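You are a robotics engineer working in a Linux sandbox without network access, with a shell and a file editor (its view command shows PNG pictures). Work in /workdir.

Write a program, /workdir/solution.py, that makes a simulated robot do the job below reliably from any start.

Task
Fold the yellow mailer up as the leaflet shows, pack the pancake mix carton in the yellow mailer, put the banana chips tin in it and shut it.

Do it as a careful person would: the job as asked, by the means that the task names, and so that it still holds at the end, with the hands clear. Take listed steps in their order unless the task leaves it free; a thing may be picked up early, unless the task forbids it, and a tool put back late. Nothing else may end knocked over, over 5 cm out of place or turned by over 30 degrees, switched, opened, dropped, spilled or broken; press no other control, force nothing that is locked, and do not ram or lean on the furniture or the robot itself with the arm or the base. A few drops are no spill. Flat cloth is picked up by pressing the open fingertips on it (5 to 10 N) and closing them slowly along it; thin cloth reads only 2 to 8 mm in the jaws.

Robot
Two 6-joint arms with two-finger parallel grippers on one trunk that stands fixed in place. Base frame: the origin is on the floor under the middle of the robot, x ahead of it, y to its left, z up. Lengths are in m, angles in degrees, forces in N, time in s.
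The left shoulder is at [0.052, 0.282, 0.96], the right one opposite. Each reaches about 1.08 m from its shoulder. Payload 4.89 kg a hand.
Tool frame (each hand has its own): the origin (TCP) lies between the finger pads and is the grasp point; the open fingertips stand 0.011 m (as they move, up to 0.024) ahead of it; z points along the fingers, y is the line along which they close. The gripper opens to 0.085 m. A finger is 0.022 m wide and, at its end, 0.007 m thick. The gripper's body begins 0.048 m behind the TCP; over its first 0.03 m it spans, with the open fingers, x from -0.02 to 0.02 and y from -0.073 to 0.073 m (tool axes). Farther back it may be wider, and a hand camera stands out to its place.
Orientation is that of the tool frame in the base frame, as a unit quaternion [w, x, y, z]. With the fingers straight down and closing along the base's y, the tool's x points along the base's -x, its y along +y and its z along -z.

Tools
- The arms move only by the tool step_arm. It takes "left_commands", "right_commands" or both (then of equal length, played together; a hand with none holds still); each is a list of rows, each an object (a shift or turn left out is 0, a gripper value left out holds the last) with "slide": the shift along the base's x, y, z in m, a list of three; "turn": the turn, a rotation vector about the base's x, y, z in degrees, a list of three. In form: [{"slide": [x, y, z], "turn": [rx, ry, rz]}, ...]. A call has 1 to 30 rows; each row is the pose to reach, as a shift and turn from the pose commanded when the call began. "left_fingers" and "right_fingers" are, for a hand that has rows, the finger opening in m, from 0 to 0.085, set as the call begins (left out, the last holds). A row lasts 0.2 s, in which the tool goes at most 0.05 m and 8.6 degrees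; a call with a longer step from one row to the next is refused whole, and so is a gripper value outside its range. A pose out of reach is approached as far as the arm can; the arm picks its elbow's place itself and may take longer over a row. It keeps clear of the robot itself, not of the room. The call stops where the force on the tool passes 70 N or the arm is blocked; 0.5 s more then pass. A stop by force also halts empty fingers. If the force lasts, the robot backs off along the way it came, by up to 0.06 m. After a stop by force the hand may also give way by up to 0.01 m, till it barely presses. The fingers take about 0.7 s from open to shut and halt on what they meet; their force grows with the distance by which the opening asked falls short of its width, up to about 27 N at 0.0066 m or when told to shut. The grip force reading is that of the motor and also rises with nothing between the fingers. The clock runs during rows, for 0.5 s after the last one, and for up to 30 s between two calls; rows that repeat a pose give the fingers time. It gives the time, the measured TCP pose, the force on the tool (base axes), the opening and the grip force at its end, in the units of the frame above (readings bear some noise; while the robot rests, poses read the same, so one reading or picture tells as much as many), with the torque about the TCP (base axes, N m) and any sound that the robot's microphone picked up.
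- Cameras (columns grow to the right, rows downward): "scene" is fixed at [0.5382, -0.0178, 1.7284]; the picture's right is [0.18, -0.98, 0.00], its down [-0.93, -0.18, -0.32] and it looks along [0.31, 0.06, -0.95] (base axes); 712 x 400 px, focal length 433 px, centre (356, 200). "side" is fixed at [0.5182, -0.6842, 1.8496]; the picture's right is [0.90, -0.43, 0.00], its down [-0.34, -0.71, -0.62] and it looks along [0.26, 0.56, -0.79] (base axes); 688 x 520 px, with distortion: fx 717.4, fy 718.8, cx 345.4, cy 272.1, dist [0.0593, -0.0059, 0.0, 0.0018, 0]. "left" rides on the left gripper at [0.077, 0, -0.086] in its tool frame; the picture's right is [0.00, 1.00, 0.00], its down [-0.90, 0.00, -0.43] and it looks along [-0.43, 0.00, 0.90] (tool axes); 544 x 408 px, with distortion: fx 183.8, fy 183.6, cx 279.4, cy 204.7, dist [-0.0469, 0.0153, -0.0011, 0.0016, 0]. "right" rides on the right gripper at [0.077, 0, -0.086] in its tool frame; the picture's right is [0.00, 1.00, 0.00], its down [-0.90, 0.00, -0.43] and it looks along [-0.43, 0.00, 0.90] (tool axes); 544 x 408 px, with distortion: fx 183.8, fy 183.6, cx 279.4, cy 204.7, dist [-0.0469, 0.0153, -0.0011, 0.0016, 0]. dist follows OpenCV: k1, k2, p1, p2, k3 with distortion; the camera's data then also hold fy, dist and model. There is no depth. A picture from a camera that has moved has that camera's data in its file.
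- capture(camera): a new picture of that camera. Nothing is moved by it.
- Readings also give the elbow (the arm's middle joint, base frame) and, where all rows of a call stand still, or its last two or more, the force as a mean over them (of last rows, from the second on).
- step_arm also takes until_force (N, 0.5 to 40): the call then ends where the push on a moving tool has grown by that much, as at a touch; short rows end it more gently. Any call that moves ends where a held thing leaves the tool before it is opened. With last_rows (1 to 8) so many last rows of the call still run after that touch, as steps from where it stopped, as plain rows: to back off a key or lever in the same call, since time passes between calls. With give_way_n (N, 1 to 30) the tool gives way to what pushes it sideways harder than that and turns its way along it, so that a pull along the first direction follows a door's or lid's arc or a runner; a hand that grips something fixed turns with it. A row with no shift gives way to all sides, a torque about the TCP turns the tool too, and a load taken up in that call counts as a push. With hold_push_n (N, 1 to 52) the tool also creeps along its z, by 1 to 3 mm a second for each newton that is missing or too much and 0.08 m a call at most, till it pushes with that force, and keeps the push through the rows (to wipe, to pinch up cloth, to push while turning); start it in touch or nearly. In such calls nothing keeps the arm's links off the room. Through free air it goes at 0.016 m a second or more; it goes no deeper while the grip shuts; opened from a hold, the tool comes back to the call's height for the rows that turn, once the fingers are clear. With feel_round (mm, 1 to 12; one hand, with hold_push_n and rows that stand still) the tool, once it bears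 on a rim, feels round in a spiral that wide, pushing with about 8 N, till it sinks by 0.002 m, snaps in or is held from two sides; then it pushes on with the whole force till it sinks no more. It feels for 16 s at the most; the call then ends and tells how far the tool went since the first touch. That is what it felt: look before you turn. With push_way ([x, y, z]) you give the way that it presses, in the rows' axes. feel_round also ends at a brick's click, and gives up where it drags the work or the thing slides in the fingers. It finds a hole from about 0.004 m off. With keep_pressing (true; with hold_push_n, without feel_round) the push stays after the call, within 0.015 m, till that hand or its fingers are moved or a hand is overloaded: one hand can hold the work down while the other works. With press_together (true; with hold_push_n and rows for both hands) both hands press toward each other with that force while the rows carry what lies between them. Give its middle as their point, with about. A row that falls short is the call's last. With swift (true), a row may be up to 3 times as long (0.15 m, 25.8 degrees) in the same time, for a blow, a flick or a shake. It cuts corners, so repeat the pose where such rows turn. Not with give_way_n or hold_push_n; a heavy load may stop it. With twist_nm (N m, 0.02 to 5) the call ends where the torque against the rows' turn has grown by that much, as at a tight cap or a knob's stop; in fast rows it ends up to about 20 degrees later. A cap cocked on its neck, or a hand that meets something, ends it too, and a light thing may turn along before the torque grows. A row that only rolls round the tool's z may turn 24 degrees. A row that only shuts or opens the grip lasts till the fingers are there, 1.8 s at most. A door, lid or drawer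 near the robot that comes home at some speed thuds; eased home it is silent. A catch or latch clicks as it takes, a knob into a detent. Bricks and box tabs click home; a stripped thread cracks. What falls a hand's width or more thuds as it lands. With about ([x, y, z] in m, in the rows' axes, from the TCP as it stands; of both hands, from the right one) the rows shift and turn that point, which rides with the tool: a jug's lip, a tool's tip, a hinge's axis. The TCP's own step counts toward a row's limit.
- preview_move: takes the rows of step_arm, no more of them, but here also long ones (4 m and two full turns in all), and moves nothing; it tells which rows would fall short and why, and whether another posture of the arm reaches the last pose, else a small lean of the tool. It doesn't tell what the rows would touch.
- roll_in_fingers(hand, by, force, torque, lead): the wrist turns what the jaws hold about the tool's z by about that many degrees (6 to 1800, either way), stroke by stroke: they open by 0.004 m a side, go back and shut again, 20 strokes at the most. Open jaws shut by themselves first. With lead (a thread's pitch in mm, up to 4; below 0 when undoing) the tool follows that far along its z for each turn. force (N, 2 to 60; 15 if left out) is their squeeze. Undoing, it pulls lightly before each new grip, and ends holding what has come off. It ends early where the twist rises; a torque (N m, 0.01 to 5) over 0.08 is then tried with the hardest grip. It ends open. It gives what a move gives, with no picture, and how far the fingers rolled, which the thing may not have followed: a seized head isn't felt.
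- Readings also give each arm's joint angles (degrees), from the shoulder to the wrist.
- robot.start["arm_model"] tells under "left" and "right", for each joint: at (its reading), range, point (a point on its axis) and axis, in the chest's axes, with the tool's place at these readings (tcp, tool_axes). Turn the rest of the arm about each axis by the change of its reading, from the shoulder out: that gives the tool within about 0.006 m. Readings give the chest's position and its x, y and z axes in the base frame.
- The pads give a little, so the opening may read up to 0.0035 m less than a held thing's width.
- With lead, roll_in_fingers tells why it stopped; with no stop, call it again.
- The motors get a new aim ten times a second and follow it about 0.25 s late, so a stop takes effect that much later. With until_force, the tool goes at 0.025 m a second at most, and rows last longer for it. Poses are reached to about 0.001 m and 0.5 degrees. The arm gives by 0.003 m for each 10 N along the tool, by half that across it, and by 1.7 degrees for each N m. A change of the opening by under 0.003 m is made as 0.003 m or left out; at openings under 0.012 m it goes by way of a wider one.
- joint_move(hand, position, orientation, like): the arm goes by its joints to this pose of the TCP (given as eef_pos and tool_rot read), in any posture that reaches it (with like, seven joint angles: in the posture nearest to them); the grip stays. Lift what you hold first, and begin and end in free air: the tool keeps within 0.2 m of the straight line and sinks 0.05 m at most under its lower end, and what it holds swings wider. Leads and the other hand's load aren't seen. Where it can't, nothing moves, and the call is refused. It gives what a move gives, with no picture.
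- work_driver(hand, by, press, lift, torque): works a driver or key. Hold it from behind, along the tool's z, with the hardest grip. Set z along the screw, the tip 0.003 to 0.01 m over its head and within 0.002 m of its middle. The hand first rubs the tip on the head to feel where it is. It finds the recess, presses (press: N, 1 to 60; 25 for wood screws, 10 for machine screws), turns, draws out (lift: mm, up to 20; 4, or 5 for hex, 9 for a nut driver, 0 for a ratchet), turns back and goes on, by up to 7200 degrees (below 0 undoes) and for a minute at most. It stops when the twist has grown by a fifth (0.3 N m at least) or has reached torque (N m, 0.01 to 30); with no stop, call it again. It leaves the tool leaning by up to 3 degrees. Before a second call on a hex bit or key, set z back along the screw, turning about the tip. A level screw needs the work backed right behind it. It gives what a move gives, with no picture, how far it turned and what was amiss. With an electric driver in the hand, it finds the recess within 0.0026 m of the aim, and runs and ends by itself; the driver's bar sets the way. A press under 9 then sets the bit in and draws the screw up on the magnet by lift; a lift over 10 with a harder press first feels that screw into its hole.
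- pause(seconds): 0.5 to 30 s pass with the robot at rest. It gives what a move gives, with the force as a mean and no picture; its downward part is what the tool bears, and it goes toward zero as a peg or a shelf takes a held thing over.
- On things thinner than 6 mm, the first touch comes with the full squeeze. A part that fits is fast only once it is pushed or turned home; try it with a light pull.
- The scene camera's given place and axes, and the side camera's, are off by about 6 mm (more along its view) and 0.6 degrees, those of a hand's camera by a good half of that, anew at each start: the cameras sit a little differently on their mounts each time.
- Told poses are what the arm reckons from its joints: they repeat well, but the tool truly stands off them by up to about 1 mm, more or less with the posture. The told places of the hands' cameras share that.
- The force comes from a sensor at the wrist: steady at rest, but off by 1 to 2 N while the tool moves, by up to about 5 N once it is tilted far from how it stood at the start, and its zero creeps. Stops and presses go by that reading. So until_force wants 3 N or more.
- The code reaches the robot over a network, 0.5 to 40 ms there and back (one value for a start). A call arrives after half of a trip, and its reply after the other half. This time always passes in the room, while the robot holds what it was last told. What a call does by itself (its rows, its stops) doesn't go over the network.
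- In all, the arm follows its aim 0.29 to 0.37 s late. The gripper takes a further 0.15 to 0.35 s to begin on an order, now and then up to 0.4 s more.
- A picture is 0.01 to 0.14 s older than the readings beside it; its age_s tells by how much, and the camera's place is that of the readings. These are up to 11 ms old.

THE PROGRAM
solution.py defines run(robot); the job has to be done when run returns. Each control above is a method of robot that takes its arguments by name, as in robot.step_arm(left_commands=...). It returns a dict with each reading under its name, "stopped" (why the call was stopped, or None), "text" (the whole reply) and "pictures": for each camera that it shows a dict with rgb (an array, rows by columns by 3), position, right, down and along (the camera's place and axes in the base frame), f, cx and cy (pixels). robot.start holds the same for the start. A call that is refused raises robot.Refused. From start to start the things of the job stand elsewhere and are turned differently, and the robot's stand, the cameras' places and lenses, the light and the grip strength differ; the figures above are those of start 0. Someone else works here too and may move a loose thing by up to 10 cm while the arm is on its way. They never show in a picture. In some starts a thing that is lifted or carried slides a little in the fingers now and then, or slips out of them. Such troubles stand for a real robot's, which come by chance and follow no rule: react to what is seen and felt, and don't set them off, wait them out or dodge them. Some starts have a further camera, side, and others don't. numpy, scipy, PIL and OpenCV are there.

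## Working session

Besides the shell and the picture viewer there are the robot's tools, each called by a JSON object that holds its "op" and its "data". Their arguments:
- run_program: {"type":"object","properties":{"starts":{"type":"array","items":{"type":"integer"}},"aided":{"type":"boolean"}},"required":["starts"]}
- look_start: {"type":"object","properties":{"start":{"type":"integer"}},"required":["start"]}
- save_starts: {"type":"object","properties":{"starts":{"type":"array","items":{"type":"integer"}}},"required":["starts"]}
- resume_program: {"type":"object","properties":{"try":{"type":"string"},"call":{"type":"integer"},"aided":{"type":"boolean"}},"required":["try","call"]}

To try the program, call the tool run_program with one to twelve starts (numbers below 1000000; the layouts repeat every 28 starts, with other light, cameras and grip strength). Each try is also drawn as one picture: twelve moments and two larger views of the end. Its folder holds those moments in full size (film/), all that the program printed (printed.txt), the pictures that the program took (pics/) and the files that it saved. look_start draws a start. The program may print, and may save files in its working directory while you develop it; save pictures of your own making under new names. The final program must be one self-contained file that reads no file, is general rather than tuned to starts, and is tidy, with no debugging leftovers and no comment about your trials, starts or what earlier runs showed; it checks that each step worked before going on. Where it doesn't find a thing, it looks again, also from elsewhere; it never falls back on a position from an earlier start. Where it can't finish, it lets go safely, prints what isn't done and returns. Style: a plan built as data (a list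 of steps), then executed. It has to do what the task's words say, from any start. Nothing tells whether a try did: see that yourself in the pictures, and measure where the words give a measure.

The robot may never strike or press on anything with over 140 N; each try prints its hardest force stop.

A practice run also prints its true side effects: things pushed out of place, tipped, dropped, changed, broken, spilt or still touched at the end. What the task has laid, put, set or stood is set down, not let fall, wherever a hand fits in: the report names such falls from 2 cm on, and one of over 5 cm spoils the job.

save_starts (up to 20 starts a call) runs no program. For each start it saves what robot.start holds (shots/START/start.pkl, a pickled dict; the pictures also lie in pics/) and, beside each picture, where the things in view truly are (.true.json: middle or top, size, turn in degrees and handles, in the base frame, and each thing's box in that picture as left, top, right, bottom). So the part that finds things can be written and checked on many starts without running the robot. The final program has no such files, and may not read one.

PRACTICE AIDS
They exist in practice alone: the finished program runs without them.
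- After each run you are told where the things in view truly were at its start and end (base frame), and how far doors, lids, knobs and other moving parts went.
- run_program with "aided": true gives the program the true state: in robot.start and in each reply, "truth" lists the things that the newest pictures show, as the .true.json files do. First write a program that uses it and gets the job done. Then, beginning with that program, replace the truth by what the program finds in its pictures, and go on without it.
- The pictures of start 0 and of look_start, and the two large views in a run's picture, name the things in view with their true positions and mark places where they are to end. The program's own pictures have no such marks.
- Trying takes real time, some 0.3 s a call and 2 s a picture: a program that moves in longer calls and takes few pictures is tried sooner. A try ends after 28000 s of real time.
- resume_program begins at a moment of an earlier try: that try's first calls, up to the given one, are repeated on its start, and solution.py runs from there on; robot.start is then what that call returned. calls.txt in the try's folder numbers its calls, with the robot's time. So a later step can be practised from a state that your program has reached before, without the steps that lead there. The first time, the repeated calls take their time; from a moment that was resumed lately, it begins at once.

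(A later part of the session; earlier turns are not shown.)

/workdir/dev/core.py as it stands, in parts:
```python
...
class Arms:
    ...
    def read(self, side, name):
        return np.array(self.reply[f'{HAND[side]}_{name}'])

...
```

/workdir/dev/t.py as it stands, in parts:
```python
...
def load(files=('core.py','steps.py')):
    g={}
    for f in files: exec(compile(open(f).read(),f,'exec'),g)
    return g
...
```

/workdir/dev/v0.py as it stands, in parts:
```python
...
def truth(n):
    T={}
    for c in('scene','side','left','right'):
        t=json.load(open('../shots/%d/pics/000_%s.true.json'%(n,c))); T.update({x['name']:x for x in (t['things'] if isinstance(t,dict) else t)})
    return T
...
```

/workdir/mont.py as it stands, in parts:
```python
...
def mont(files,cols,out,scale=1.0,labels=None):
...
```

```bash
cd /workdir; cut -c1-130 runs/017_start20/log.txt; cd dev; cat > /tmp/q.py <<'E'
import pickle,numpy as np,json
np.set_printoptions(precision=2,suppress=True,linewidth=200)
exec(open('v0.py').read().split("if __name__")[0])
for n in range(28):
    s=pickle.load(open('../shots/%d/start.pkl'%n,'rb')); T=truth(n)
    m=T['yellow mailer']; c=T['pancake mix carton']; t=T['banana chips tin']
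    print(n,np.array(s['left_eef_pos']),np.array(s['right_eef_pos']),np.abs(np.array(s['left_tool_rot'])-[0,0,1,0]).max()+np.abs(np.array(s['right_tool_rot'])-[0,0,1,0]).max(),'m',[int(x*1000) for x in m['centre'][:2]],int(m['yaw']),'c',[int(x*1000) for x in c['centre'][:2]],int(c['yaw']),'t',[int(x*1000) for x in t['centre'][:2]], [k for k in T if 'mailer' not in k and 'carton' not in k and 'tin' not in k])
print(list(s.keys()))
E
python3 /tmp/q.py
```

```text
holding | rwt=84 lwt=87 lfe=90 rfe=90 row=90 low=90 riw=95 liw=92 rbe=90 lbe=90 fw=90 lid=-1 bw=89 | 0,-1 -90  L-2,-3,16 R0,0,0
wing 30 | rlw=17 fw=91 bw=91 | 0,0 -90 tilt1 L-3,-4,17 R1,1,0
wing 90 | rlw=91 lid=3 | 0,0 -90 tilt1 L-2,-2,16 R1,0,2
wing 170 | rlw=160 fw=90 lid=-5 | 0,0 -90  L-2,-2,16 R0,-1,2
wing off | rlw=95 bw=89 | 0,0 -90  L-2,-2,16 R-1,-1,1
let go | lid=-2 | 0,0 -90  L-1,0,0 R-1,-2,1
===== wing time 351.9
holding |  | 1,-1 -90  L-1,0,0 R2,-5,19
wing 30 | llw=15 fw=91 bw=91 | 0,-1 -90 tilt1 L-2,3,-2 R2,-5,19
wing 90 | llw=88 | 0,-1 -90 tilt1 L-2,1,0 R1,-4,18
wing 170 | llw=160 fw=90 lid=-4 | 1,-1 -91  L-1,-2,1 R1,-3,19
wing off | llw=161 bw=89 | 1,-1 -91  L0,0,-1 R1,-3,19
let go | llw=95 lid=-1 | 1,-1 -91  L0,1,-1 R0,0,0
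===== wing2 time 390.8
top held | rwt=93 riw=88 | 0,1 -91  L0,1,-1 R4,-8,23
flap gripped | rwt=94 riw=86 lid=1 | 0,1 -91  L-1,0,0 R3,-6,22
flap 30 | tf=28 | 0,2 -91  L0,-2,2 R1,-4,21
flap 95 | tf=94 | 0,3 -91  L1,-2,2 R-1,0,21
flap off | lid=0 tf=52 bw=90 | 0,3 -91  L0,-1,1 R0,-1,20
===== flap time 422.4
over |  | 0,0 -91  L-1,-1,0 R0,-1,21
cup | lid=8 tf=96 | 0,0 -91  L-1,0,5 R-1,-1,21
lid 25 | lid=31 tf=106 bw=91 | 0,0 -91  L-2,-3,7 R-1,-1,20
lid 50 | lid=57 tf=108 bw=89 | 0,0 -91  L0,-5,4 R-1,0,20
lid 58 | lid=65 tf=107 | 0,0 -91  L0,-4,4 R-1,-1,20
lid 66 | lid=73 tf=106 bw=88 | 0,0 -91  L0,-5,3 R-1,-1,20
lid 72 | lid=70 tf=103 bw=90 | 0,0 -91  L-1,0,1 R0,-1,21
shut | lid=92 tf=88 bw=91 | 0,0 -91  L-1,0,4 R-1,-1,20
off | fw=89 | 0,0 -91  L-1,1,0 R-1,-1,21
end | rwt=93 | 1,-1 -91  L0,1,0 R-1,-1,1
===== shut time 456.1
later |  | 0,0 -91  L-1,1,0 R-1,-1,1
0 [0.7 0.2 1.1] [ 0.6 -0.2  1. ] 0.0 m [765, -38] -123 c [880, 345] -152 t [862, -313] []
1 [0.4 0.6 1. ] [ 0.6 -0.2  1. ] 0.001 m [694, -23] -95 c [813, 389] 162 t [814, -264] ['cutlery drawer']
2 [0.6 0.3 1.1] [ 0.4 -0.6  1. ] 0.002 m [708, 5] -101 c [771, 337] 70 t [810, -309] []
3 [0.6 0.2 1. ] [ 0.7 -0.3  1.1] 0.001 m [769, -78] -91 c [850, 322] 67 t [883, -321] []
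4 [0.7 0.3 1.1] [ 0.6 -0.3  1. ] 0.0 m [705, -41] -76 c [808, 315] -70 t [819, -322] []
5 [0.6 0.4 1. ] [ 0.6 -0.2  1. ] 0.001 m [768, 118] -57 c [772, 429] -24 t [770, -131] []
6 [0.6 0.2 1.1] [ 0.6 -0.2  1. ] 0.0 m [743, -29] -109 c [830, 332] 107 t [797, -268] []
7 [0.6 0.3 1. ] [ 0.6 -0.2  1.1] 0.002 m [762, 56] -52 c [785, 442] 7 t [818, -208] []
8 [0.4 0.7 1. ] [ 0.7 -0.2  1. ] 0.0 m [775, 111] -125 c [833, 476] -30 t [819, -185] ['cutlery drawer']
9 [0.5 0.2 1.1] [ 0.6 -0.2  1. ] 0.002 m [772, -31] -53 c [800, 383] -36 t [774, -296] []
10 [0.4 0.7 1. ] [ 0.6 -0.2  1.1] 0.001 m [791, 120] -69 c [878, 431] 153 t [821, -242] ['cutlery drawer']
11 [0.5 0.2 1. ] [ 0.5 -0.2  1.1] 0.001 m [783, -91] -103 c [840, 314] -125 t [849, -325] []
12 [0.7 0.3 1. ] [ 0.6 -0.4  1. ] 0.0 m [714, -95] -101 c [812, 296] 62 t [806, -305] []
13 [0.5 0.3 1.1] [ 0.4 -0.6  1.1] 0.001 m [791, 102] -70 c [783, 380] 89 t [828, -260] []
14 [0.5 0.2 1. ] [ 0.5 -0.2  1.1] 0.0 m [776, 13] -116 c [826, 336] 167 t [806, -268] []
15 [0.6 0.3 1. ] [ 0.4 -0.6  1. ] 0.001 m [772, 78] -88 c [828, 435] 172 t [853, -259] []
16 [0.7 0.4 1. ] [ 0.5 -0.2  1.1] 0.001 m [752, 116] -71 c [853, 455] 173 t [847, -143] []
17 [0.6 0.3 1. ] [ 0.6 -0.3  1. ] 0.0 m [769, 8] -112 c [885, 394] -6 t [888, -346] []
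18 [0.6 0.3 1. ] [ 0.5 -0.1  1. ] 0.001 m [728, 77] -123 c [812, 444] 135 t [792, -204] []
19 [0.5 0.3 1. ] [ 0.7 -0.3  1. ] 0.002 m [755, 82] -73 c [809, 356] -29 t [789, -276] []
20 [0.5 0.3 1.1] [ 0.6 -0.4  1. ] 0.001 m [753, -71] -88 c [810, 355] 113 t [873, -283] []
21 [0.6 0.2 1. ] [ 0.6 -0.2  1.1] 0.002 m [769, 44] -100 c [814, 344] -87 t [783, -281] []
22 [0.6 0.2 1. ] [ 0.7 -0.2  1. ] 0.002 m [788, 41] -128 c [865, 375] 52 t [874, -233] []
23 [0.5 0.3 1. ] [ 0.4 -0.6  1.1] 0.002 m [748, 26] -97 c [797, 432] -96 t [832, -208] []
24 [0.7 0.3 1. ] [ 0.5 -0.3  1. ] 0.002 m [786, -66] -109 c [854, 330] -63 t [828, -280] []
25 [0.6 0.3 1. ] [ 0.6 -0.2  1. ] 0.0 m [783, 53] -153 c [839, 358] 23 t [793, -275] []
26 [0.4 0.6 1. ] [ 0.6 -0.3  1. ] 0.0 m [756, -12] -109 c [813, 290] 134 t [786, -297] ['cutlery drawer']
27 [0.7 0.3 1.1] [ 0.6 -0.2  1. ] 0.001 m [705, 34] -106 c [828, 385] -129 t [797, -277] []
['stopped', 'text', 'time_s', 'left_eef_pos', 'left_tool_rot', 'left_wrist_force', 'left_torque', 'left_gripper_width', 'left_grip_force', 'left_joint angles', 'left_elbow', 'right_eef_pos', 'right_tool_rot', 'right_wrist_force', 'right_torque', 'right_gripper_width', 'right_grip_force', 'right_joint angles', 'right_elbow', 'chest position', 'chest axes', 'pictures', 'arm_model']
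```

```bash
cd /workdir/dev; cat t.py; cat t6.py; cat p.sh; sed -n 1,200p sim.py | cut -c1-220
```

```text
import sys,time,pickle,cv2,numpy as np,sim,os
def load(files=('core.py','steps.py')):
    g={}
    for f in files: exec(compile(open(f).read(),f,'exec'),g)
    return g
G=load(); globals().update({k:v for k,v in G.items() if k[0]!='_'})
def begin(name=None,views=((0,5),(90,0)),**kw):
    if name:
        st,js=pickle.load(open('/tmp/st_%s.pkl'%name,'rb')); r=sim.Robot.__new__(sim.Robot); r.__dict__.update(pickle.loads(st)); r.film=[]; r.start=r.reply()
        j=Job(r); j.arms.aim=js.pop('aim'); j.__dict__.update(js)
    else: r=sim.Robot(**kw); j=Job(r); j.edge=r.edge*1000
    r.views=views; return j
def keep(j,name): pickle.dump((j.arms.robot.save(),{**{k:v for k,v in j.__dict__.items() if k!='arms'},'aim':j.arms.aim}),open('/tmp/st_%s.pkl'%name,'wb'))
def film(j,pick=None,cols=5):
    F=j.arms.robot.film; F=[F[i] for i in pick] if pick else F
    ims=[np.vstack(f[1]) for f in F]
    while len(ims)%cols: ims.append(ims[0]*0)
    cv2.imwrite('../m.png',np.vstack([np.hstack(ims[i:i+cols]) for i in range(0,len(ims),cols)]))
    print(open('log.txt').read())
from t import *
j=begin('rolled2',views=((90,0),)); a=j.arms
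flatten_wall_top(j,-1); a.move({-1:[j.at((-200,-60,150),tool(90,90,90))]}); slide_back(j); let_go_wall(j,1); j.locate(); keep(j,'box')
pack_carton(j); pack_tin(j); keep(j,'packed')
j.locate(); fold_wing(j,1); j.locate(); fold_wing(j,-1); j.locate(); keep(j,'wings')
j.locate(); hold_wall_top(j,1); fold_tuck_flap(j); keep(j,'flap'); j.locate(); shut_lid(j)
print(open('log.txt').read())
#!/bin/bash
# run a local test and print it compactly
python $1 > /tmp/o.txt 2>&1; python - "$2" <<'P'
import sys,re
L=open('/tmp/o.txt').read().split('\n'); out=[]
for l in L:
    if l.startswith('       ') and out: out[-1]+=' ||'+re.sub(r'\| arms (\d+) elbow (\d+)',lambda m:'' if int(m[1])>90 and int(m[2])>35 else m[0],re.sub(r'[LR]\.pad>base \d+;? ','',l[6:]))
    elif l.strip(): out.append(l)
k=[i for i,l in enumerate(out) if sys.argv[1] and l.startswith(sys.argv[1])]
print('\n'.join(l[:200] for l in out[k[0] if k else 0:]))
P
"""Rough stand-in for the robot and the mailer, built from my own measurements (for designing motions)."""
import mujoco, numpy as np, cv2, pickle, os
from scipy.spatial.transform import Rotation as Rot
from scipy.spatial import ConvexHull
HERE=os.path.dirname(os.path.abspath(__file__))
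AM=pickle.load(open(HERE+'/../shots/0/start.pkl','rb'))['arm_model']
T=2.9
def mirror(p,su=1,sv=1): return [(su*a,sv*b) for a,b in p]
def sym(p): return p+[(-a,b) for a,b in p]
EAR=[(85.3,57.8),(131,57.8),(134.6,61.5),(134.6,100),(110,113.7),(85.3,115.3)]
WING=[(78,118),(88,119.3),(100,123.5),(110,131),(120,143),(132,163),(132,195),(78,213.5)]
PAN={'base':(None,None,None,sym([(88,54),(88,-54)]),0),
 'front wall':('base',(0,-54),(-1,0,0),sym([(86,-54.2),(86,-117)]),170),
 'back wall':('base',(0,54),(1,0,0),sym([(86,54.2),(86,117)]),170),
 'lid':('back wall',(0,117.1),(1,0,0),sym([(78,117.3),(78,221.2)]),154),
 'tuck flap':('lid',(0,221.4),(1,0,0),sym([(73,221.6),(73,258),(67,272),(53,278)]),146)}
for n,s in(('right',1),('left',-1)):
    ax=(0,-s,0)
    PAN[n+' front ear']=('front wall',(85*s,-86),ax,mirror(EAR,s,-1),57)
    PAN[n+' back ear']=('back wall',(85*s,86),ax,mirror(EAR,s,1),57)
    PAN[n+' outer wall']=('base',(88.3*s,0),ax,mirror([(88.5,55.8),(88.5,-55.8),(151.2,55.8),(151.2,-55.8)],s),108)
    PAN[n+' wall top']=(n+' outer wall',(151.4*s,0),ax,mirror([(151.6,52),(151.6,-52),(157.9,52),(157.9,-52)],s),104)
    PAN[n+' inner wall']=(n+' wall top',(158.1*s,0),ax,mirror([(158.3,51.5),(158.3,-51.5),(219.5,48.5),(219.5,-48.5)],s),103)
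    PAN[n+' lid wing']=('lid',(77*s,168),ax,mirror(WING,s),95)
def fmt(a): return ' '.join('%.6g'%x for x in np.ravel(a))
def build(edge,box,carton,tin,mu):
    meshes=[]
    def mesh(v):
        meshes.append('<mesh name="m%d" vertex="%s"/>'%(len(meshes),fmt(np.array(v)/1000))); return 'm%d'%(len(meshes)-1)
    def panel(n):
        par,piv,ax,poly,L=PAN[n]
        x='<body name="%s">'%n if par else '<body name="base" pos="%s" euler="0 0 %g"><freejoint/>'%(fmt([box[0],box[1],.74+T/2000]),box[2])
        if par: x+='<joint name="%s" pos="%s" axis="%s" armature="2e-5" damping="%g" frictionloss="%g" range="%s"/>'%(n,fmt([piv[0]/1000,piv[1]/1000,0]),fmt(ax),.004*L/170,.014*L/170,'-100 180')
        x+='<geom type="mesh" mesh="%s" density="150" rgba=".95 .75 .1 1" friction="0.4" contype="1" conaffinity="7"/>'%mesh([(a,b,z) for a,b in poly for z in(-T/2,T/2)])
        return x+''.join(panel(k) for k in PAN if PAN[k][0]==n)+'</body>'
    def prism(yz,hx,s,o): return mesh([(x,s*(y-o[0]),z-o[1]) for y,z in yz for x in(-hx,hx)])
    def bar(a,b,r): 
        return [(p[0]+r*np.cos(t),p[1]+r*np.sin(t)) for p in(a,b) for t in np.arange(8)*np.pi/4]
    def hand(h):
        ct='contype="%d" conaffinity="%d"'%((2,4) if h=='left' else (4,2))+' priority="1" friction="%g" mass="0.02" '%mu
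        G=lambda m,nm,c='.25 .25 .28': '<geom name="%s %s" type="mesh" mesh="%s" %s rgba="%s 1"/>'%(h,nm,m,ct,c)
        x='<body name="%s" gravcomp="1" pos="0.5 %g 1.1"><freejoint/><inertial pos="0 0 0" mass="3" diaginertia=".02 .02 .02"/>'%(h,.4 if h=='left' else -.4)
        cyl=lambda r,z0,z1:[(r*np.cos(t),r*np.sin(t),z) for t in np.arange(12)*np.pi/6 for z in(z0,z1)]
        x+=G(mesh(cyl(38,-142,-98)+[(a,b,-64) for a in(-19,19) for b in(-24,24)]+[(a,b,-82) for a in(-30,30) for b in(-38,38)]),'palm')
        x+=G(mesh(cyl(41,-300,-142)),'wrist','.4 .5 .6')
        cb=[np.array([77,0,-86])+a*np.array([0,1,0])+b*np.array([-.9,0,-.43])+c*np.array([-.43,0,.9]) for a in(-17,17) for b in(-16,16) for c in(2,-26)]
        x+=G(mesh(cb),'cam','.5 .2 .2')+G(mesh([(a,b,z+d) for a,z in((36,-135),(85,-108)) for b in(-7,7) for d in(-6,6)]),'bracket','.5 .2 .2')
        x+=G(mesh([(a,b,c) for a in(-36,-54) for b in(-18,18) for c in(-140,-105)]),'plug')
        for s in(1,-1):
            J=lambda nm,sg: '<joint name="%s %s%d" axis="%d 0 0" armature="0.002" damping="0.05"/>'%(h,nm,s,sg*s)
            o=(13.2,-77.5); x+='<body gravcomp="1" pos="%s">'%fmt([0,s*o[0]/1e3,o[1]/1e3])+J('k',1)+G(prism(bar(o,(50.2,-33.5),5),19.5,s,o),'knuckle%d'%s)
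            o=(50.2,-33.5); x+='<body gravcomp="1" pos="%s">'%fmt([0,s*.037,.044])+J('f',-1)
            pad=[(x_,s*(y-o[0]),z-o[1]) for (hx,y0,y1,z) in((9.7,43.9,46.6,11),(11,42.7,48.1,9.2),(11,42.7,49.0,4),(11,42.7,49.0,-26.5)) for x_ in(-hx,hx) for y in(y0,y1)]
            x+=G(mesh(pad),'pad%d'%s,'.5 .5 .55')+G(prism([(45,-26),(49,-8),(52,-12),(73,-38),(70,-45),(46,-39)],8,s,o),'follower%d'%s)+'</body></body>'
            o=(30.6,-83.5); x+='<body gravcomp="1" pos="%s">'%fmt([0,s*o[0]/1e3,o[1]/1e3])+J('d',1)+G(prism(bar(o,(61,-89.6),5),12,s,o),'driver%d'%s)+G(prism(bar((61,-89.6),(68.2,-40),5),13.5,s,o),'coupler%d'%s)+'</body>
        return x+'</body>'
    body=panel('base')+hand('left')+hand('right')
    eq=''.join('<joint joint1="%s %s" joint2="%s k1" solref="0.004 1" solimp=".99 .999 .001"/>'%(h,j,h) for h in('left','right') for j in('k-1','f1','f-1','d1','d-1'))
    xml=f'''<mujoco><option timestep="0.001" cone="elliptic" impratio="10" integrator="implicitfast"><flag multiccd="enable"/></option>
    <default><geom solref="0.004 1" solimp="0.98 0.995 0.0005"/><joint solimpfriction=".99 .999 .001" solreffriction="0.004 1"/></default><asset>{''.join(meshes)}</asset><worldbody>
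    <geom name="table" type="box" pos="{edge+.33} 0.05 .725" size=".33 .55 .015" friction="0.6" contype="1" conaffinity="7" rgba=".6 .5 .4 1"/>{body}
    <body name="carton" pos="{carton[0]} {carton[1]} .75" euler="0 0 {carton[2]}"><freejoint/><geom type="box" size=".055 .0275 .01" mass=".06" friction="0.4" contype="1" conaffinity="7" rgba=".1 .5 .3 1"/></body>
    <body name="tin" pos="{tin[0]} {tin[1]} .749"><freejoint/><geom type="cylinder" size=".027 .009" mass=".03" friction="0.4" contype="1" conaffinity="7" rgba=".8 .2 .1 1"/></body>
    </worldbody><equality>{eq}</equality><actuator>{''.join(f'<position joint="{h} k1" kp="50" kv="1" forcerange="-3 3"/>' for h in('left','right'))}</actuator></mujoco>'''
    return mujoco.MjModel.from_xml_string(xml)
class Arm:
    def __init__(s,h):
        a=AM[h]; k=[0,1,3,4,5,6]; s.at=np.radians(np.array(a['at'])[k]); s.rng=np.radians(np.array(a['range'])[k])
        s.pt=np.array(a['point'])[k]+[0,0,.96]; s.ax=np.array(a['axis'])[k]; s.ax/=np.linalg.norm(s.ax,axis=1)[:,None]
        s.tcp=np.array(a['tcp'])+[0,0,.96]; s.R0=Rot.from_matrix(np.array(a['tool_axes']).T).as_matrix(); s.q=s.at.copy()
    def fk(s,q):
        R=np.eye(3); t=np.zeros(3); P=[];A=[]
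        for i in range(6):
            P.append(R@s.pt[i]+t); A.append(R@s.ax[i])
            r=cv2.Rodrigues(s.ax[i]*(q[i]-s.at[i]))[0]; t=R@(s.pt[i]-r@s.pt[i])+t; R=R@r
        return R@s.tcp+t,R@s.R0,np.array(P),np.array(A)
    def ik(s,p,R):
        q=s.q.copy()
        for it in range(40):
            t,Q,P,A=s.fk(q); e=np.r_[p-t,cv2.Rodrigues(R@Q.T)[0].ravel()*.3]
            if np.abs(e).max()<1e-5: break
            J=np.r_[np.cross(A,t-P).T,A.T*.3]; d=J.T@np.linalg.solve(J@J.T+1e-5*np.eye(6),e)
            q=np.clip(q+d*min(1,.3/np.abs(d).max()),s.rng[:,0],s.rng[:,1])
        s.q=q; s.P=P; s.A=A; s.t=t; s.Q=Q; return np.linalg.norm(e)
    def caps(s):
        P,A=s.P,s.A; z=s.Q[:,2]; wc=s.t-z*.242; a=A[3]; w2=wc-A[4]*np.sign((wc-P[3])@A[4])*.0997
        w1=w2+a*((P[3]-w2)@a); el=P[2]+a*((w1-P[2])@a)
        return [(el,w1,.045),(w1,w2,.05),(w2,wc,.045),(wc-z*.03,s.t-z*.12,.042)]
def segd(a,b,c,d):
    t=np.linspace(0,1,12)[:,None]; return np.linalg.norm((a+(b-a)*t)[:,None]-(c+(d-c)*t)[None],axis=2).min()
class Refused(Exception): pass
class Robot:
    Refused=Refused
    def __init__(s,edge=.65,box=(.70,0,-90),carton=(.81,.40,113),tin=(.85,-.36),mu=1.0,seed=0):
        s.m=m=build(edge,box,carton,tin,mu); s.d=d=mujoco.MjData(m); s.edge=edge; s.rng=np.random.default_rng(seed)
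        s.names=[n for n in PAN if n!='base']; s.qa=np.array([m.joint(n).qposadr[0] for n in s.names]); s.ji=np.array([m.joint(n).id for n in s.names])
        s.L=np.array([PAN[n][4] for n in s.names])/170; s.peak=np.zeros(len(s.L)); s.set=s.peak.copy(); s.lock={}
        s.H=('left','right'); s.arm={h:Arm(h) for h in s.H}; s.cmd={}; s.W={}; s.w={h:.085 for h in s.H}; s.aim={}
        for h in s.H:
            a=s.arm[h]; s.cmd[h]=(a.tcp.copy(),a.R0.copy()); a.ik(*s.cmd[h]); k=m.jnt_qposadr[m.body(h).jntadr[0]]
            d.qpos[k:k+7]=np.r_[a.tcp,np.roll(Rot.from_matrix(a.R0).as_quat(),1)]; s.W[h]=np.zeros(6); s.aim[h]=s.cmd[h]
            k=m.jnt_dofadr[m.body(h).jntadr[0]]; m.dof_damping[k:k+3]=170; m.dof_damping[k+3:k+6]=1.6
        s.touch={}; s.notes=set(); s.film=[]; s.near=1; s.elbow=180; s.snap=False
        mujoco.mj_forward(m,d); s.run(.2); s.start=s.reply()
    def crease(s,dt):
        m=s.m; q=np.degrees(s.d.qpos[s.qa]); s.peak=np.maximum(s.peak,np.abs(q)); p=s.peak
        fast=np.maximum(.5*np.abs(q)-5,0); slow=np.maximum(.605*np.abs(q)-6.5,0); sg=np.where(q<0,-1,1); a=s.set*sg
        a=np.where(fast>np.maximum(a,0),fast,a); a=np.where((slow>a)&(slow>0),a+(slow-a)*dt/3.3,a); s.set=a*sg
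        M=np.interp(p,[0,4,8,15,18,28,43,56,70,85,105,133,180],[0,.09,.17,.275,.285,.26,.24,.215,.2,.185,.175,.19,.24])
        k=np.where(p>1,M/np.maximum(p-np.maximum(.5*p-5,0),1),.0225)*s.L*57.3
        m.jnt_stiffness[s.ji]=k; m.qpos_spring[s.qa]=np.radians(s.set)
        for sd in('left','right'):
            ix=[s.names.index(sd+n) for n in(' outer wall',' wall top',' inner wall')]
            if sd not in s.lock and abs(q[ix[0]]-90)<6 and abs(q[ix].sum()-270)<5 and q[ix[1]]>68: s.lock[sd]=1; s.snap=True
            if sd in s.lock: m.jnt_stiffness[s.ji[ix]]=4; m.qpos_spring[s.qa[ix]]=np.pi/2; m.dof_damping[m.jnt_dofadr[s.ji[ix]]]=.03
    def run(s,dur,goal=None,until=None):
        m,d=s.m,s.d; n=int(round(dur/.004)); A0=dict(s.aim); goal=goal or {}
        w={h:cv2.Rodrigues(goal[h][1]@A0[h][1].T)[0].ravel() for h in goal}
        for i in range(1,n+1):
            for k,h in enumerate(s.H):
                if h in goal: s.aim[h]=(A0[h][0]+(goal[h][0]-A0[h][0])*i/n,cv2.Rodrigues(w[h]*i/n)[0]@A0[h][1])
                b=d.body(h); R=b.xmat.reshape(3,3); e=R.T@(s.aim[h][0]-b.xpos)
                b.xfrc_applied[:3]=R@(e*[3000,2200,2200]); b.xfrc_applied[3:]=34*cv2.Rodrigues(s.aim[h][1]@R.T)[0].ravel()
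                tq=np.arcsin(.037/.05749)-np.arcsin((s.w[h]/2-.0057-(.003 if s.w[h]==0 else 0))/.05749); d.ctrl[k]+=np.clip(tq-d.ctrl[k],-.0046,.0046)
            s.crease(.004); mujoco.mj_step(m,d,4)
            if i%10==0:
                s.contacts()
                if until and any(np.linalg.norm(s.W[h][:3]-s.F0[h])>until for h in goal): return True
    def contacts(s):
        m,d=s.m,s.d; f=np.zeros(6); W={h:np.zeros(6) for h in s.H}; tot={}
        for i in range(d.ncon):
            c=d.contact[i]
            for g,o,sg in((c.geom1,c.geom2,-1),(c.geom2,c.geom1,1)):
                nm=m.geom(g).name
                if nm[:4] in('left','righ'):
                    mujoco.mj_contactForce(m,d,i,f); F=sg*c.frame.reshape(3,3).T@f[:3]; W[nm.split()[0]][:3]+=F
                    k=(nm[0].upper()+'.'+nm.split()[1].rstrip('-1'),m.geom(o).name or m.body(m.geom_bodyid[o]).name); tot[k]=tot.get(k,0)+f[0]
        for k,v in tot.items():
            if v>.05: s.touch[k]=max(s.touch.get(k,0),v)
        s.W={h:.5*s.W[h]+.5*W[h] for h in s.H}
    def angles(s): return dict(zip(s.names,np.degrees(s.d.qpos[s.qa])))
    def reply(s,stopped=None):
        m,d=s.m,s.d; s.contacts(); o={'stopped':stopped,'time_s':round(d.time,1),'pictures':{},'text':'heard: click, click' if s.snap else ''}; s.snap=False
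        for h in s.H:
            b=d.body(h); o[h+'_eef_pos']=b.xpos.tolist(); o[h+'_tool_rot']=b.xquat.tolist(); o[h+'_wrist_force']=np.round(s.W[h][:3],1).tolist(); o[h+'_torque']=[0,0,0]
            o[h+'_gripper_width']=round(2*(.0057+.05749*np.sin(np.arcsin(.037/.05749)-d.joint(h+' k1').qpos[0])),4); o[h+'_joint angles']=np.insert(np.degrees(s.arm[h].q),2,0).round(1).tolist()
        tr=[]
        for n,k in(('yellow mailer','base'),('pancake mix carton','carton'),('banana chips tin','tin')):
            b=d.body(k); R=b.xmat.reshape(3,3); tr.append({'name':n,'centre':b.xpos.round(4).tolist(),'yaw':round(np.degrees(np.arctan2(R[1,0],R[0,0])),1),'tilt':round(np.degrees(np.arccos(min(1,R[2,2]))))})
        o['truth']=tr+[{'name':'yellow mailer '+n,'now':round(float(a),1)} for n,a in s.angles().items()]
        return o
    def step_arm(s,left_commands=None,right_commands=None,left_fingers=None,right_fingers=None,until_force=None,**kw):
        C={h:c for h,c in(('left',left_commands),('right',right_commands)) if c}; n=len(next(iter(C.values()))); assert n<=30 and all(len(c)==n for c in C.values())
        for h,f in(('left',left_fingers),('right',right_fingers)):
            if f is not None: assert h in C; s.w[h]=f
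        s.F0={h:s.W[h][:3].copy() for h in s.H}; stop=None
        for i in range(n):
            goal={}
            for h in C:
                p=s.cmd[h][0]+C[h][i].get('slide',[0,0,0]); R=Rot.from_rotvec(C[h][i].get('turn',[0,0,0]),degrees=True).as_matrix()@s.cmd[h][1]
                assert np.linalg.norm(p-s.aim[h][0])<.0501 and np.degrees(np.linalg.norm(cv2.Rodrigues(R@s.aim[h][1].T)[0]))<8.61,'row too long'
                goal[h]=(p,R); a=s.arm[h]; q0=a.q.copy(); e=a.ik(p,R); q=np.degrees(a.q); s.elbow=min(s.elbow,q[2])
                if e>1e-3: s.notes.add(h+' OUT OF REACH '+str([j for j in range(6) if min(abs(a.q[j]-a.rng[j]))<1e-3]))
                if np.degrees(np.abs(a.q-q0).max())>25: s.notes.add(h+' fast joint')
                if min(min(c[0][2],c[1][2])-c[2] if max(c[0][0],c[1][0])+c[2]>s.edge else 1 for c in a.caps()[:3])<.755: s.notes.add(h+' ARM LOW')
            s.near=min([s.near]+[segd(a[0],a[1],b[0],b[1])-a[2]-b[2] for a in s.arm['left'].caps() for b in s.arm['right'].caps()])
            if s.run(.2,goal,until_force): stop='the force on the tool changed by as much as was asked'; break
        for h in C: s.cmd[h]=s.aim[h]
        s.run(.4); return s.reply(stop)
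    def pause(s,seconds): s.run(seconds); return s.reply()
    def capture(s,camera): return s.reply()
    def report(s):
        r='; '.join('%s>%s %.0f'%(k[0],''.join(w[0] for w in k[1].split()) if ' ' in k[1] else k[1],v) for k,v in s.touch.items())+' | arms %d elbow %d '%(s.near*1000,s.elbow)+' '.join(s.notes)
        s.touch={}; s.notes=set(); s.near=1; s.elbow=180; return r
    def draw(s,az,el,size=420,span=.42,label=''):
        m,d=s.m,s.d; b=d.body('base'); c=b.xpos+[0,0,.07]; a,e=np.radians([az,el])
        f=np.array([np.cos(a)*np.cos(e),np.sin(a)*np.cos(e),-np.sin(e)]); r=np.array([np.sin(a),-np.cos(a),0]); V=np.array([r,np.cross(f,r),f])
        im=np.full((size,size,3),235,np.uint8); zb=np.full((size,size),1e9); yy,xx=np.mgrid[:size,:size]
        if not hasattr(s,'hull'):
            s.hull=[]
                z=m.geom_size[g]
                if m.geom_type[g]==7: k=m.geom_dataid[g]; v=m.mesh_vert[m.mesh_vertadr[k]:m.mesh_vertadr[k]+m.mesh_vertnum[k]].astype(float)
                elif m.geom_type[g]==6: v=np.array([(i,j,k) for i in(-1,1) for j in(-1,1) for k in(-1,1)])*z
                else: v=np.array([(z[0]*np.cos(t),z[0]*np.sin(t),k*z[1]) for t in np.arange(16)*np.pi/8 for k in(-1,1)])
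                s.hull.append((v,ConvexHull(v).equations))
        gid=np.full((size,size),-1); k=size/span
        for g,(v,E) in enumerate(s.hull):
            R=V@d.geom_xmat[g].reshape(3,3); o=V@(d.geom_xpos[g]-c); p=(v@R.T+o)[:,:2]*k+size/2
            x0,y0=np.clip(np.floor(p.min(0)),0,size).astype(int); x1,y1=np.clip(np.ceil(p.max(0))+1,0,size).astype(int)
            if x1<=x0 or y1<=y0: continue
            E=np.unique(E.round(6),axis=0); N=E[:,:3]@R.T; D=E[:,3]-N@o; N[:,2]=np.where(np.abs(N[:,2])<1e-6,1e-6,N[:,2]); sl=np.s_[y0:y1,x0:x1]
            t=-(((xx[sl]-size/2)/k)[...,None]*N[:,0]+((yy[sl]-size/2)/k)[...,None]*N[:,1]+D)/N[:,2]
            tin=np.where(N[:,2]<0,t,-1e9); fi=tin.argmax(-1); z=tin.max(-1); ok=(z<np.where(N[:,2]>0,t,1e9).min(-1))&(z<zb[sl])
            sh=.65+.35*(N@np.array([-.4,-.6,-.69])); im[sl][ok]=(m.geom_rgba[g,2::-1]*255*sh[fi[ok]][:,None]).clip(0,255); zb[sl][ok]=z[ok]; gid[sl][ok]=g
        ed=(gid!=np.roll(gid,1,0))|(gid!=np.roll(gid,1,1)); im[ed]=im[ed]//2
        cv2.putText(im,label,(4,14),0,.45,(0,0,200),1); return im
    def save(s): return pickle.dumps({k:v for k,v in s.__dict__.items() if k not in('film','hull')})
```

```bash
cd /workdir/dev; cat > /tmp/q.py <<'E'
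import pickle,numpy as np,json,sys
sys.path.insert(0,'..')
exec(open('v0.py').read().split("if __name__")[0])
for n in (1,8,10,26,29,36,38):
    T=truth(n); print(n,T.get('cutlery drawer'))
from mont import mont
mont(['../shots/%d/pics/000_%s.png'%(n,c) for n in (1,8,10) for c in('scene','right')],2,'../m.png',1,None)
E
python3 /tmp/q.py; cat ../mont.py
```

```text
1 {'name': 'cutlery drawer', 'centre': [0.33, 0.838, 0.738], 'handles': [[0.33, 0.626, 0.752]], 'moves': 'slides', 'axis': [0.0, -1.0, 0.0], 'now': 0.0, 'shut_open': [0.0, 0.34]}
8 {'name': 'cutlery drawer', 'centre': [0.38, 0.938, 0.738], 'handles': [[0.38, 0.726, 0.752]], 'moves': 'slides', 'axis': [0.0, -1.0, 0.0], 'now': 0.0, 'shut_open': [0.0, 0.34]}
10 {'name': 'cutlery drawer', 'centre': [0.38, 0.888, 0.738], 'handles': [[0.38, 0.676, 0.752]], 'moves': 'slides', 'axis': [0.0, -1.0, 0.0], 'now': 0.0, 'shut_open': [0.0, 0.34]}
26 {'name': 'cutlery drawer', 'centre': [0.33, 0.788, 0.738], 'handles': [[0.33, 0.576, 0.752]], 'moves': 'slides', 'axis': [0.0, -1.0, 0.0], 'now': 0.0, 'shut_open': [0.0, 0.34]}
29 None
36 None
38 None
import sys,cv2,numpy as np
def mont(files,cols,out,scale=1.0,labels=None):
    ims=[cv2.imread(f) if isinstance(f,str) else f for f in files]
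    ims=[cv2.resize(i,None,fx=scale,fy=scale,interpolation=cv2.INTER_AREA if scale<1 else cv2.INTER_CUBIC) for i in ims]
    h=max(i.shape[0] for i in ims); w=max(i.shape[1] for i in ims)
    rows=-(-len(ims)//cols)
    M=np.zeros((rows*h,cols*w,3),np.uint8)
    for k,i in enumerate(ims):
        r,c=divmod(k,cols); M[r*h:r*h+i.shape[0],c*w:c*w+i.shape[1]]=i
        if labels: cv2.putText(M,str(labels[k]),(c*w+4,r*h+16),0,0.5,(0,0,255),2)
    cv2.imwrite(out,M)
```

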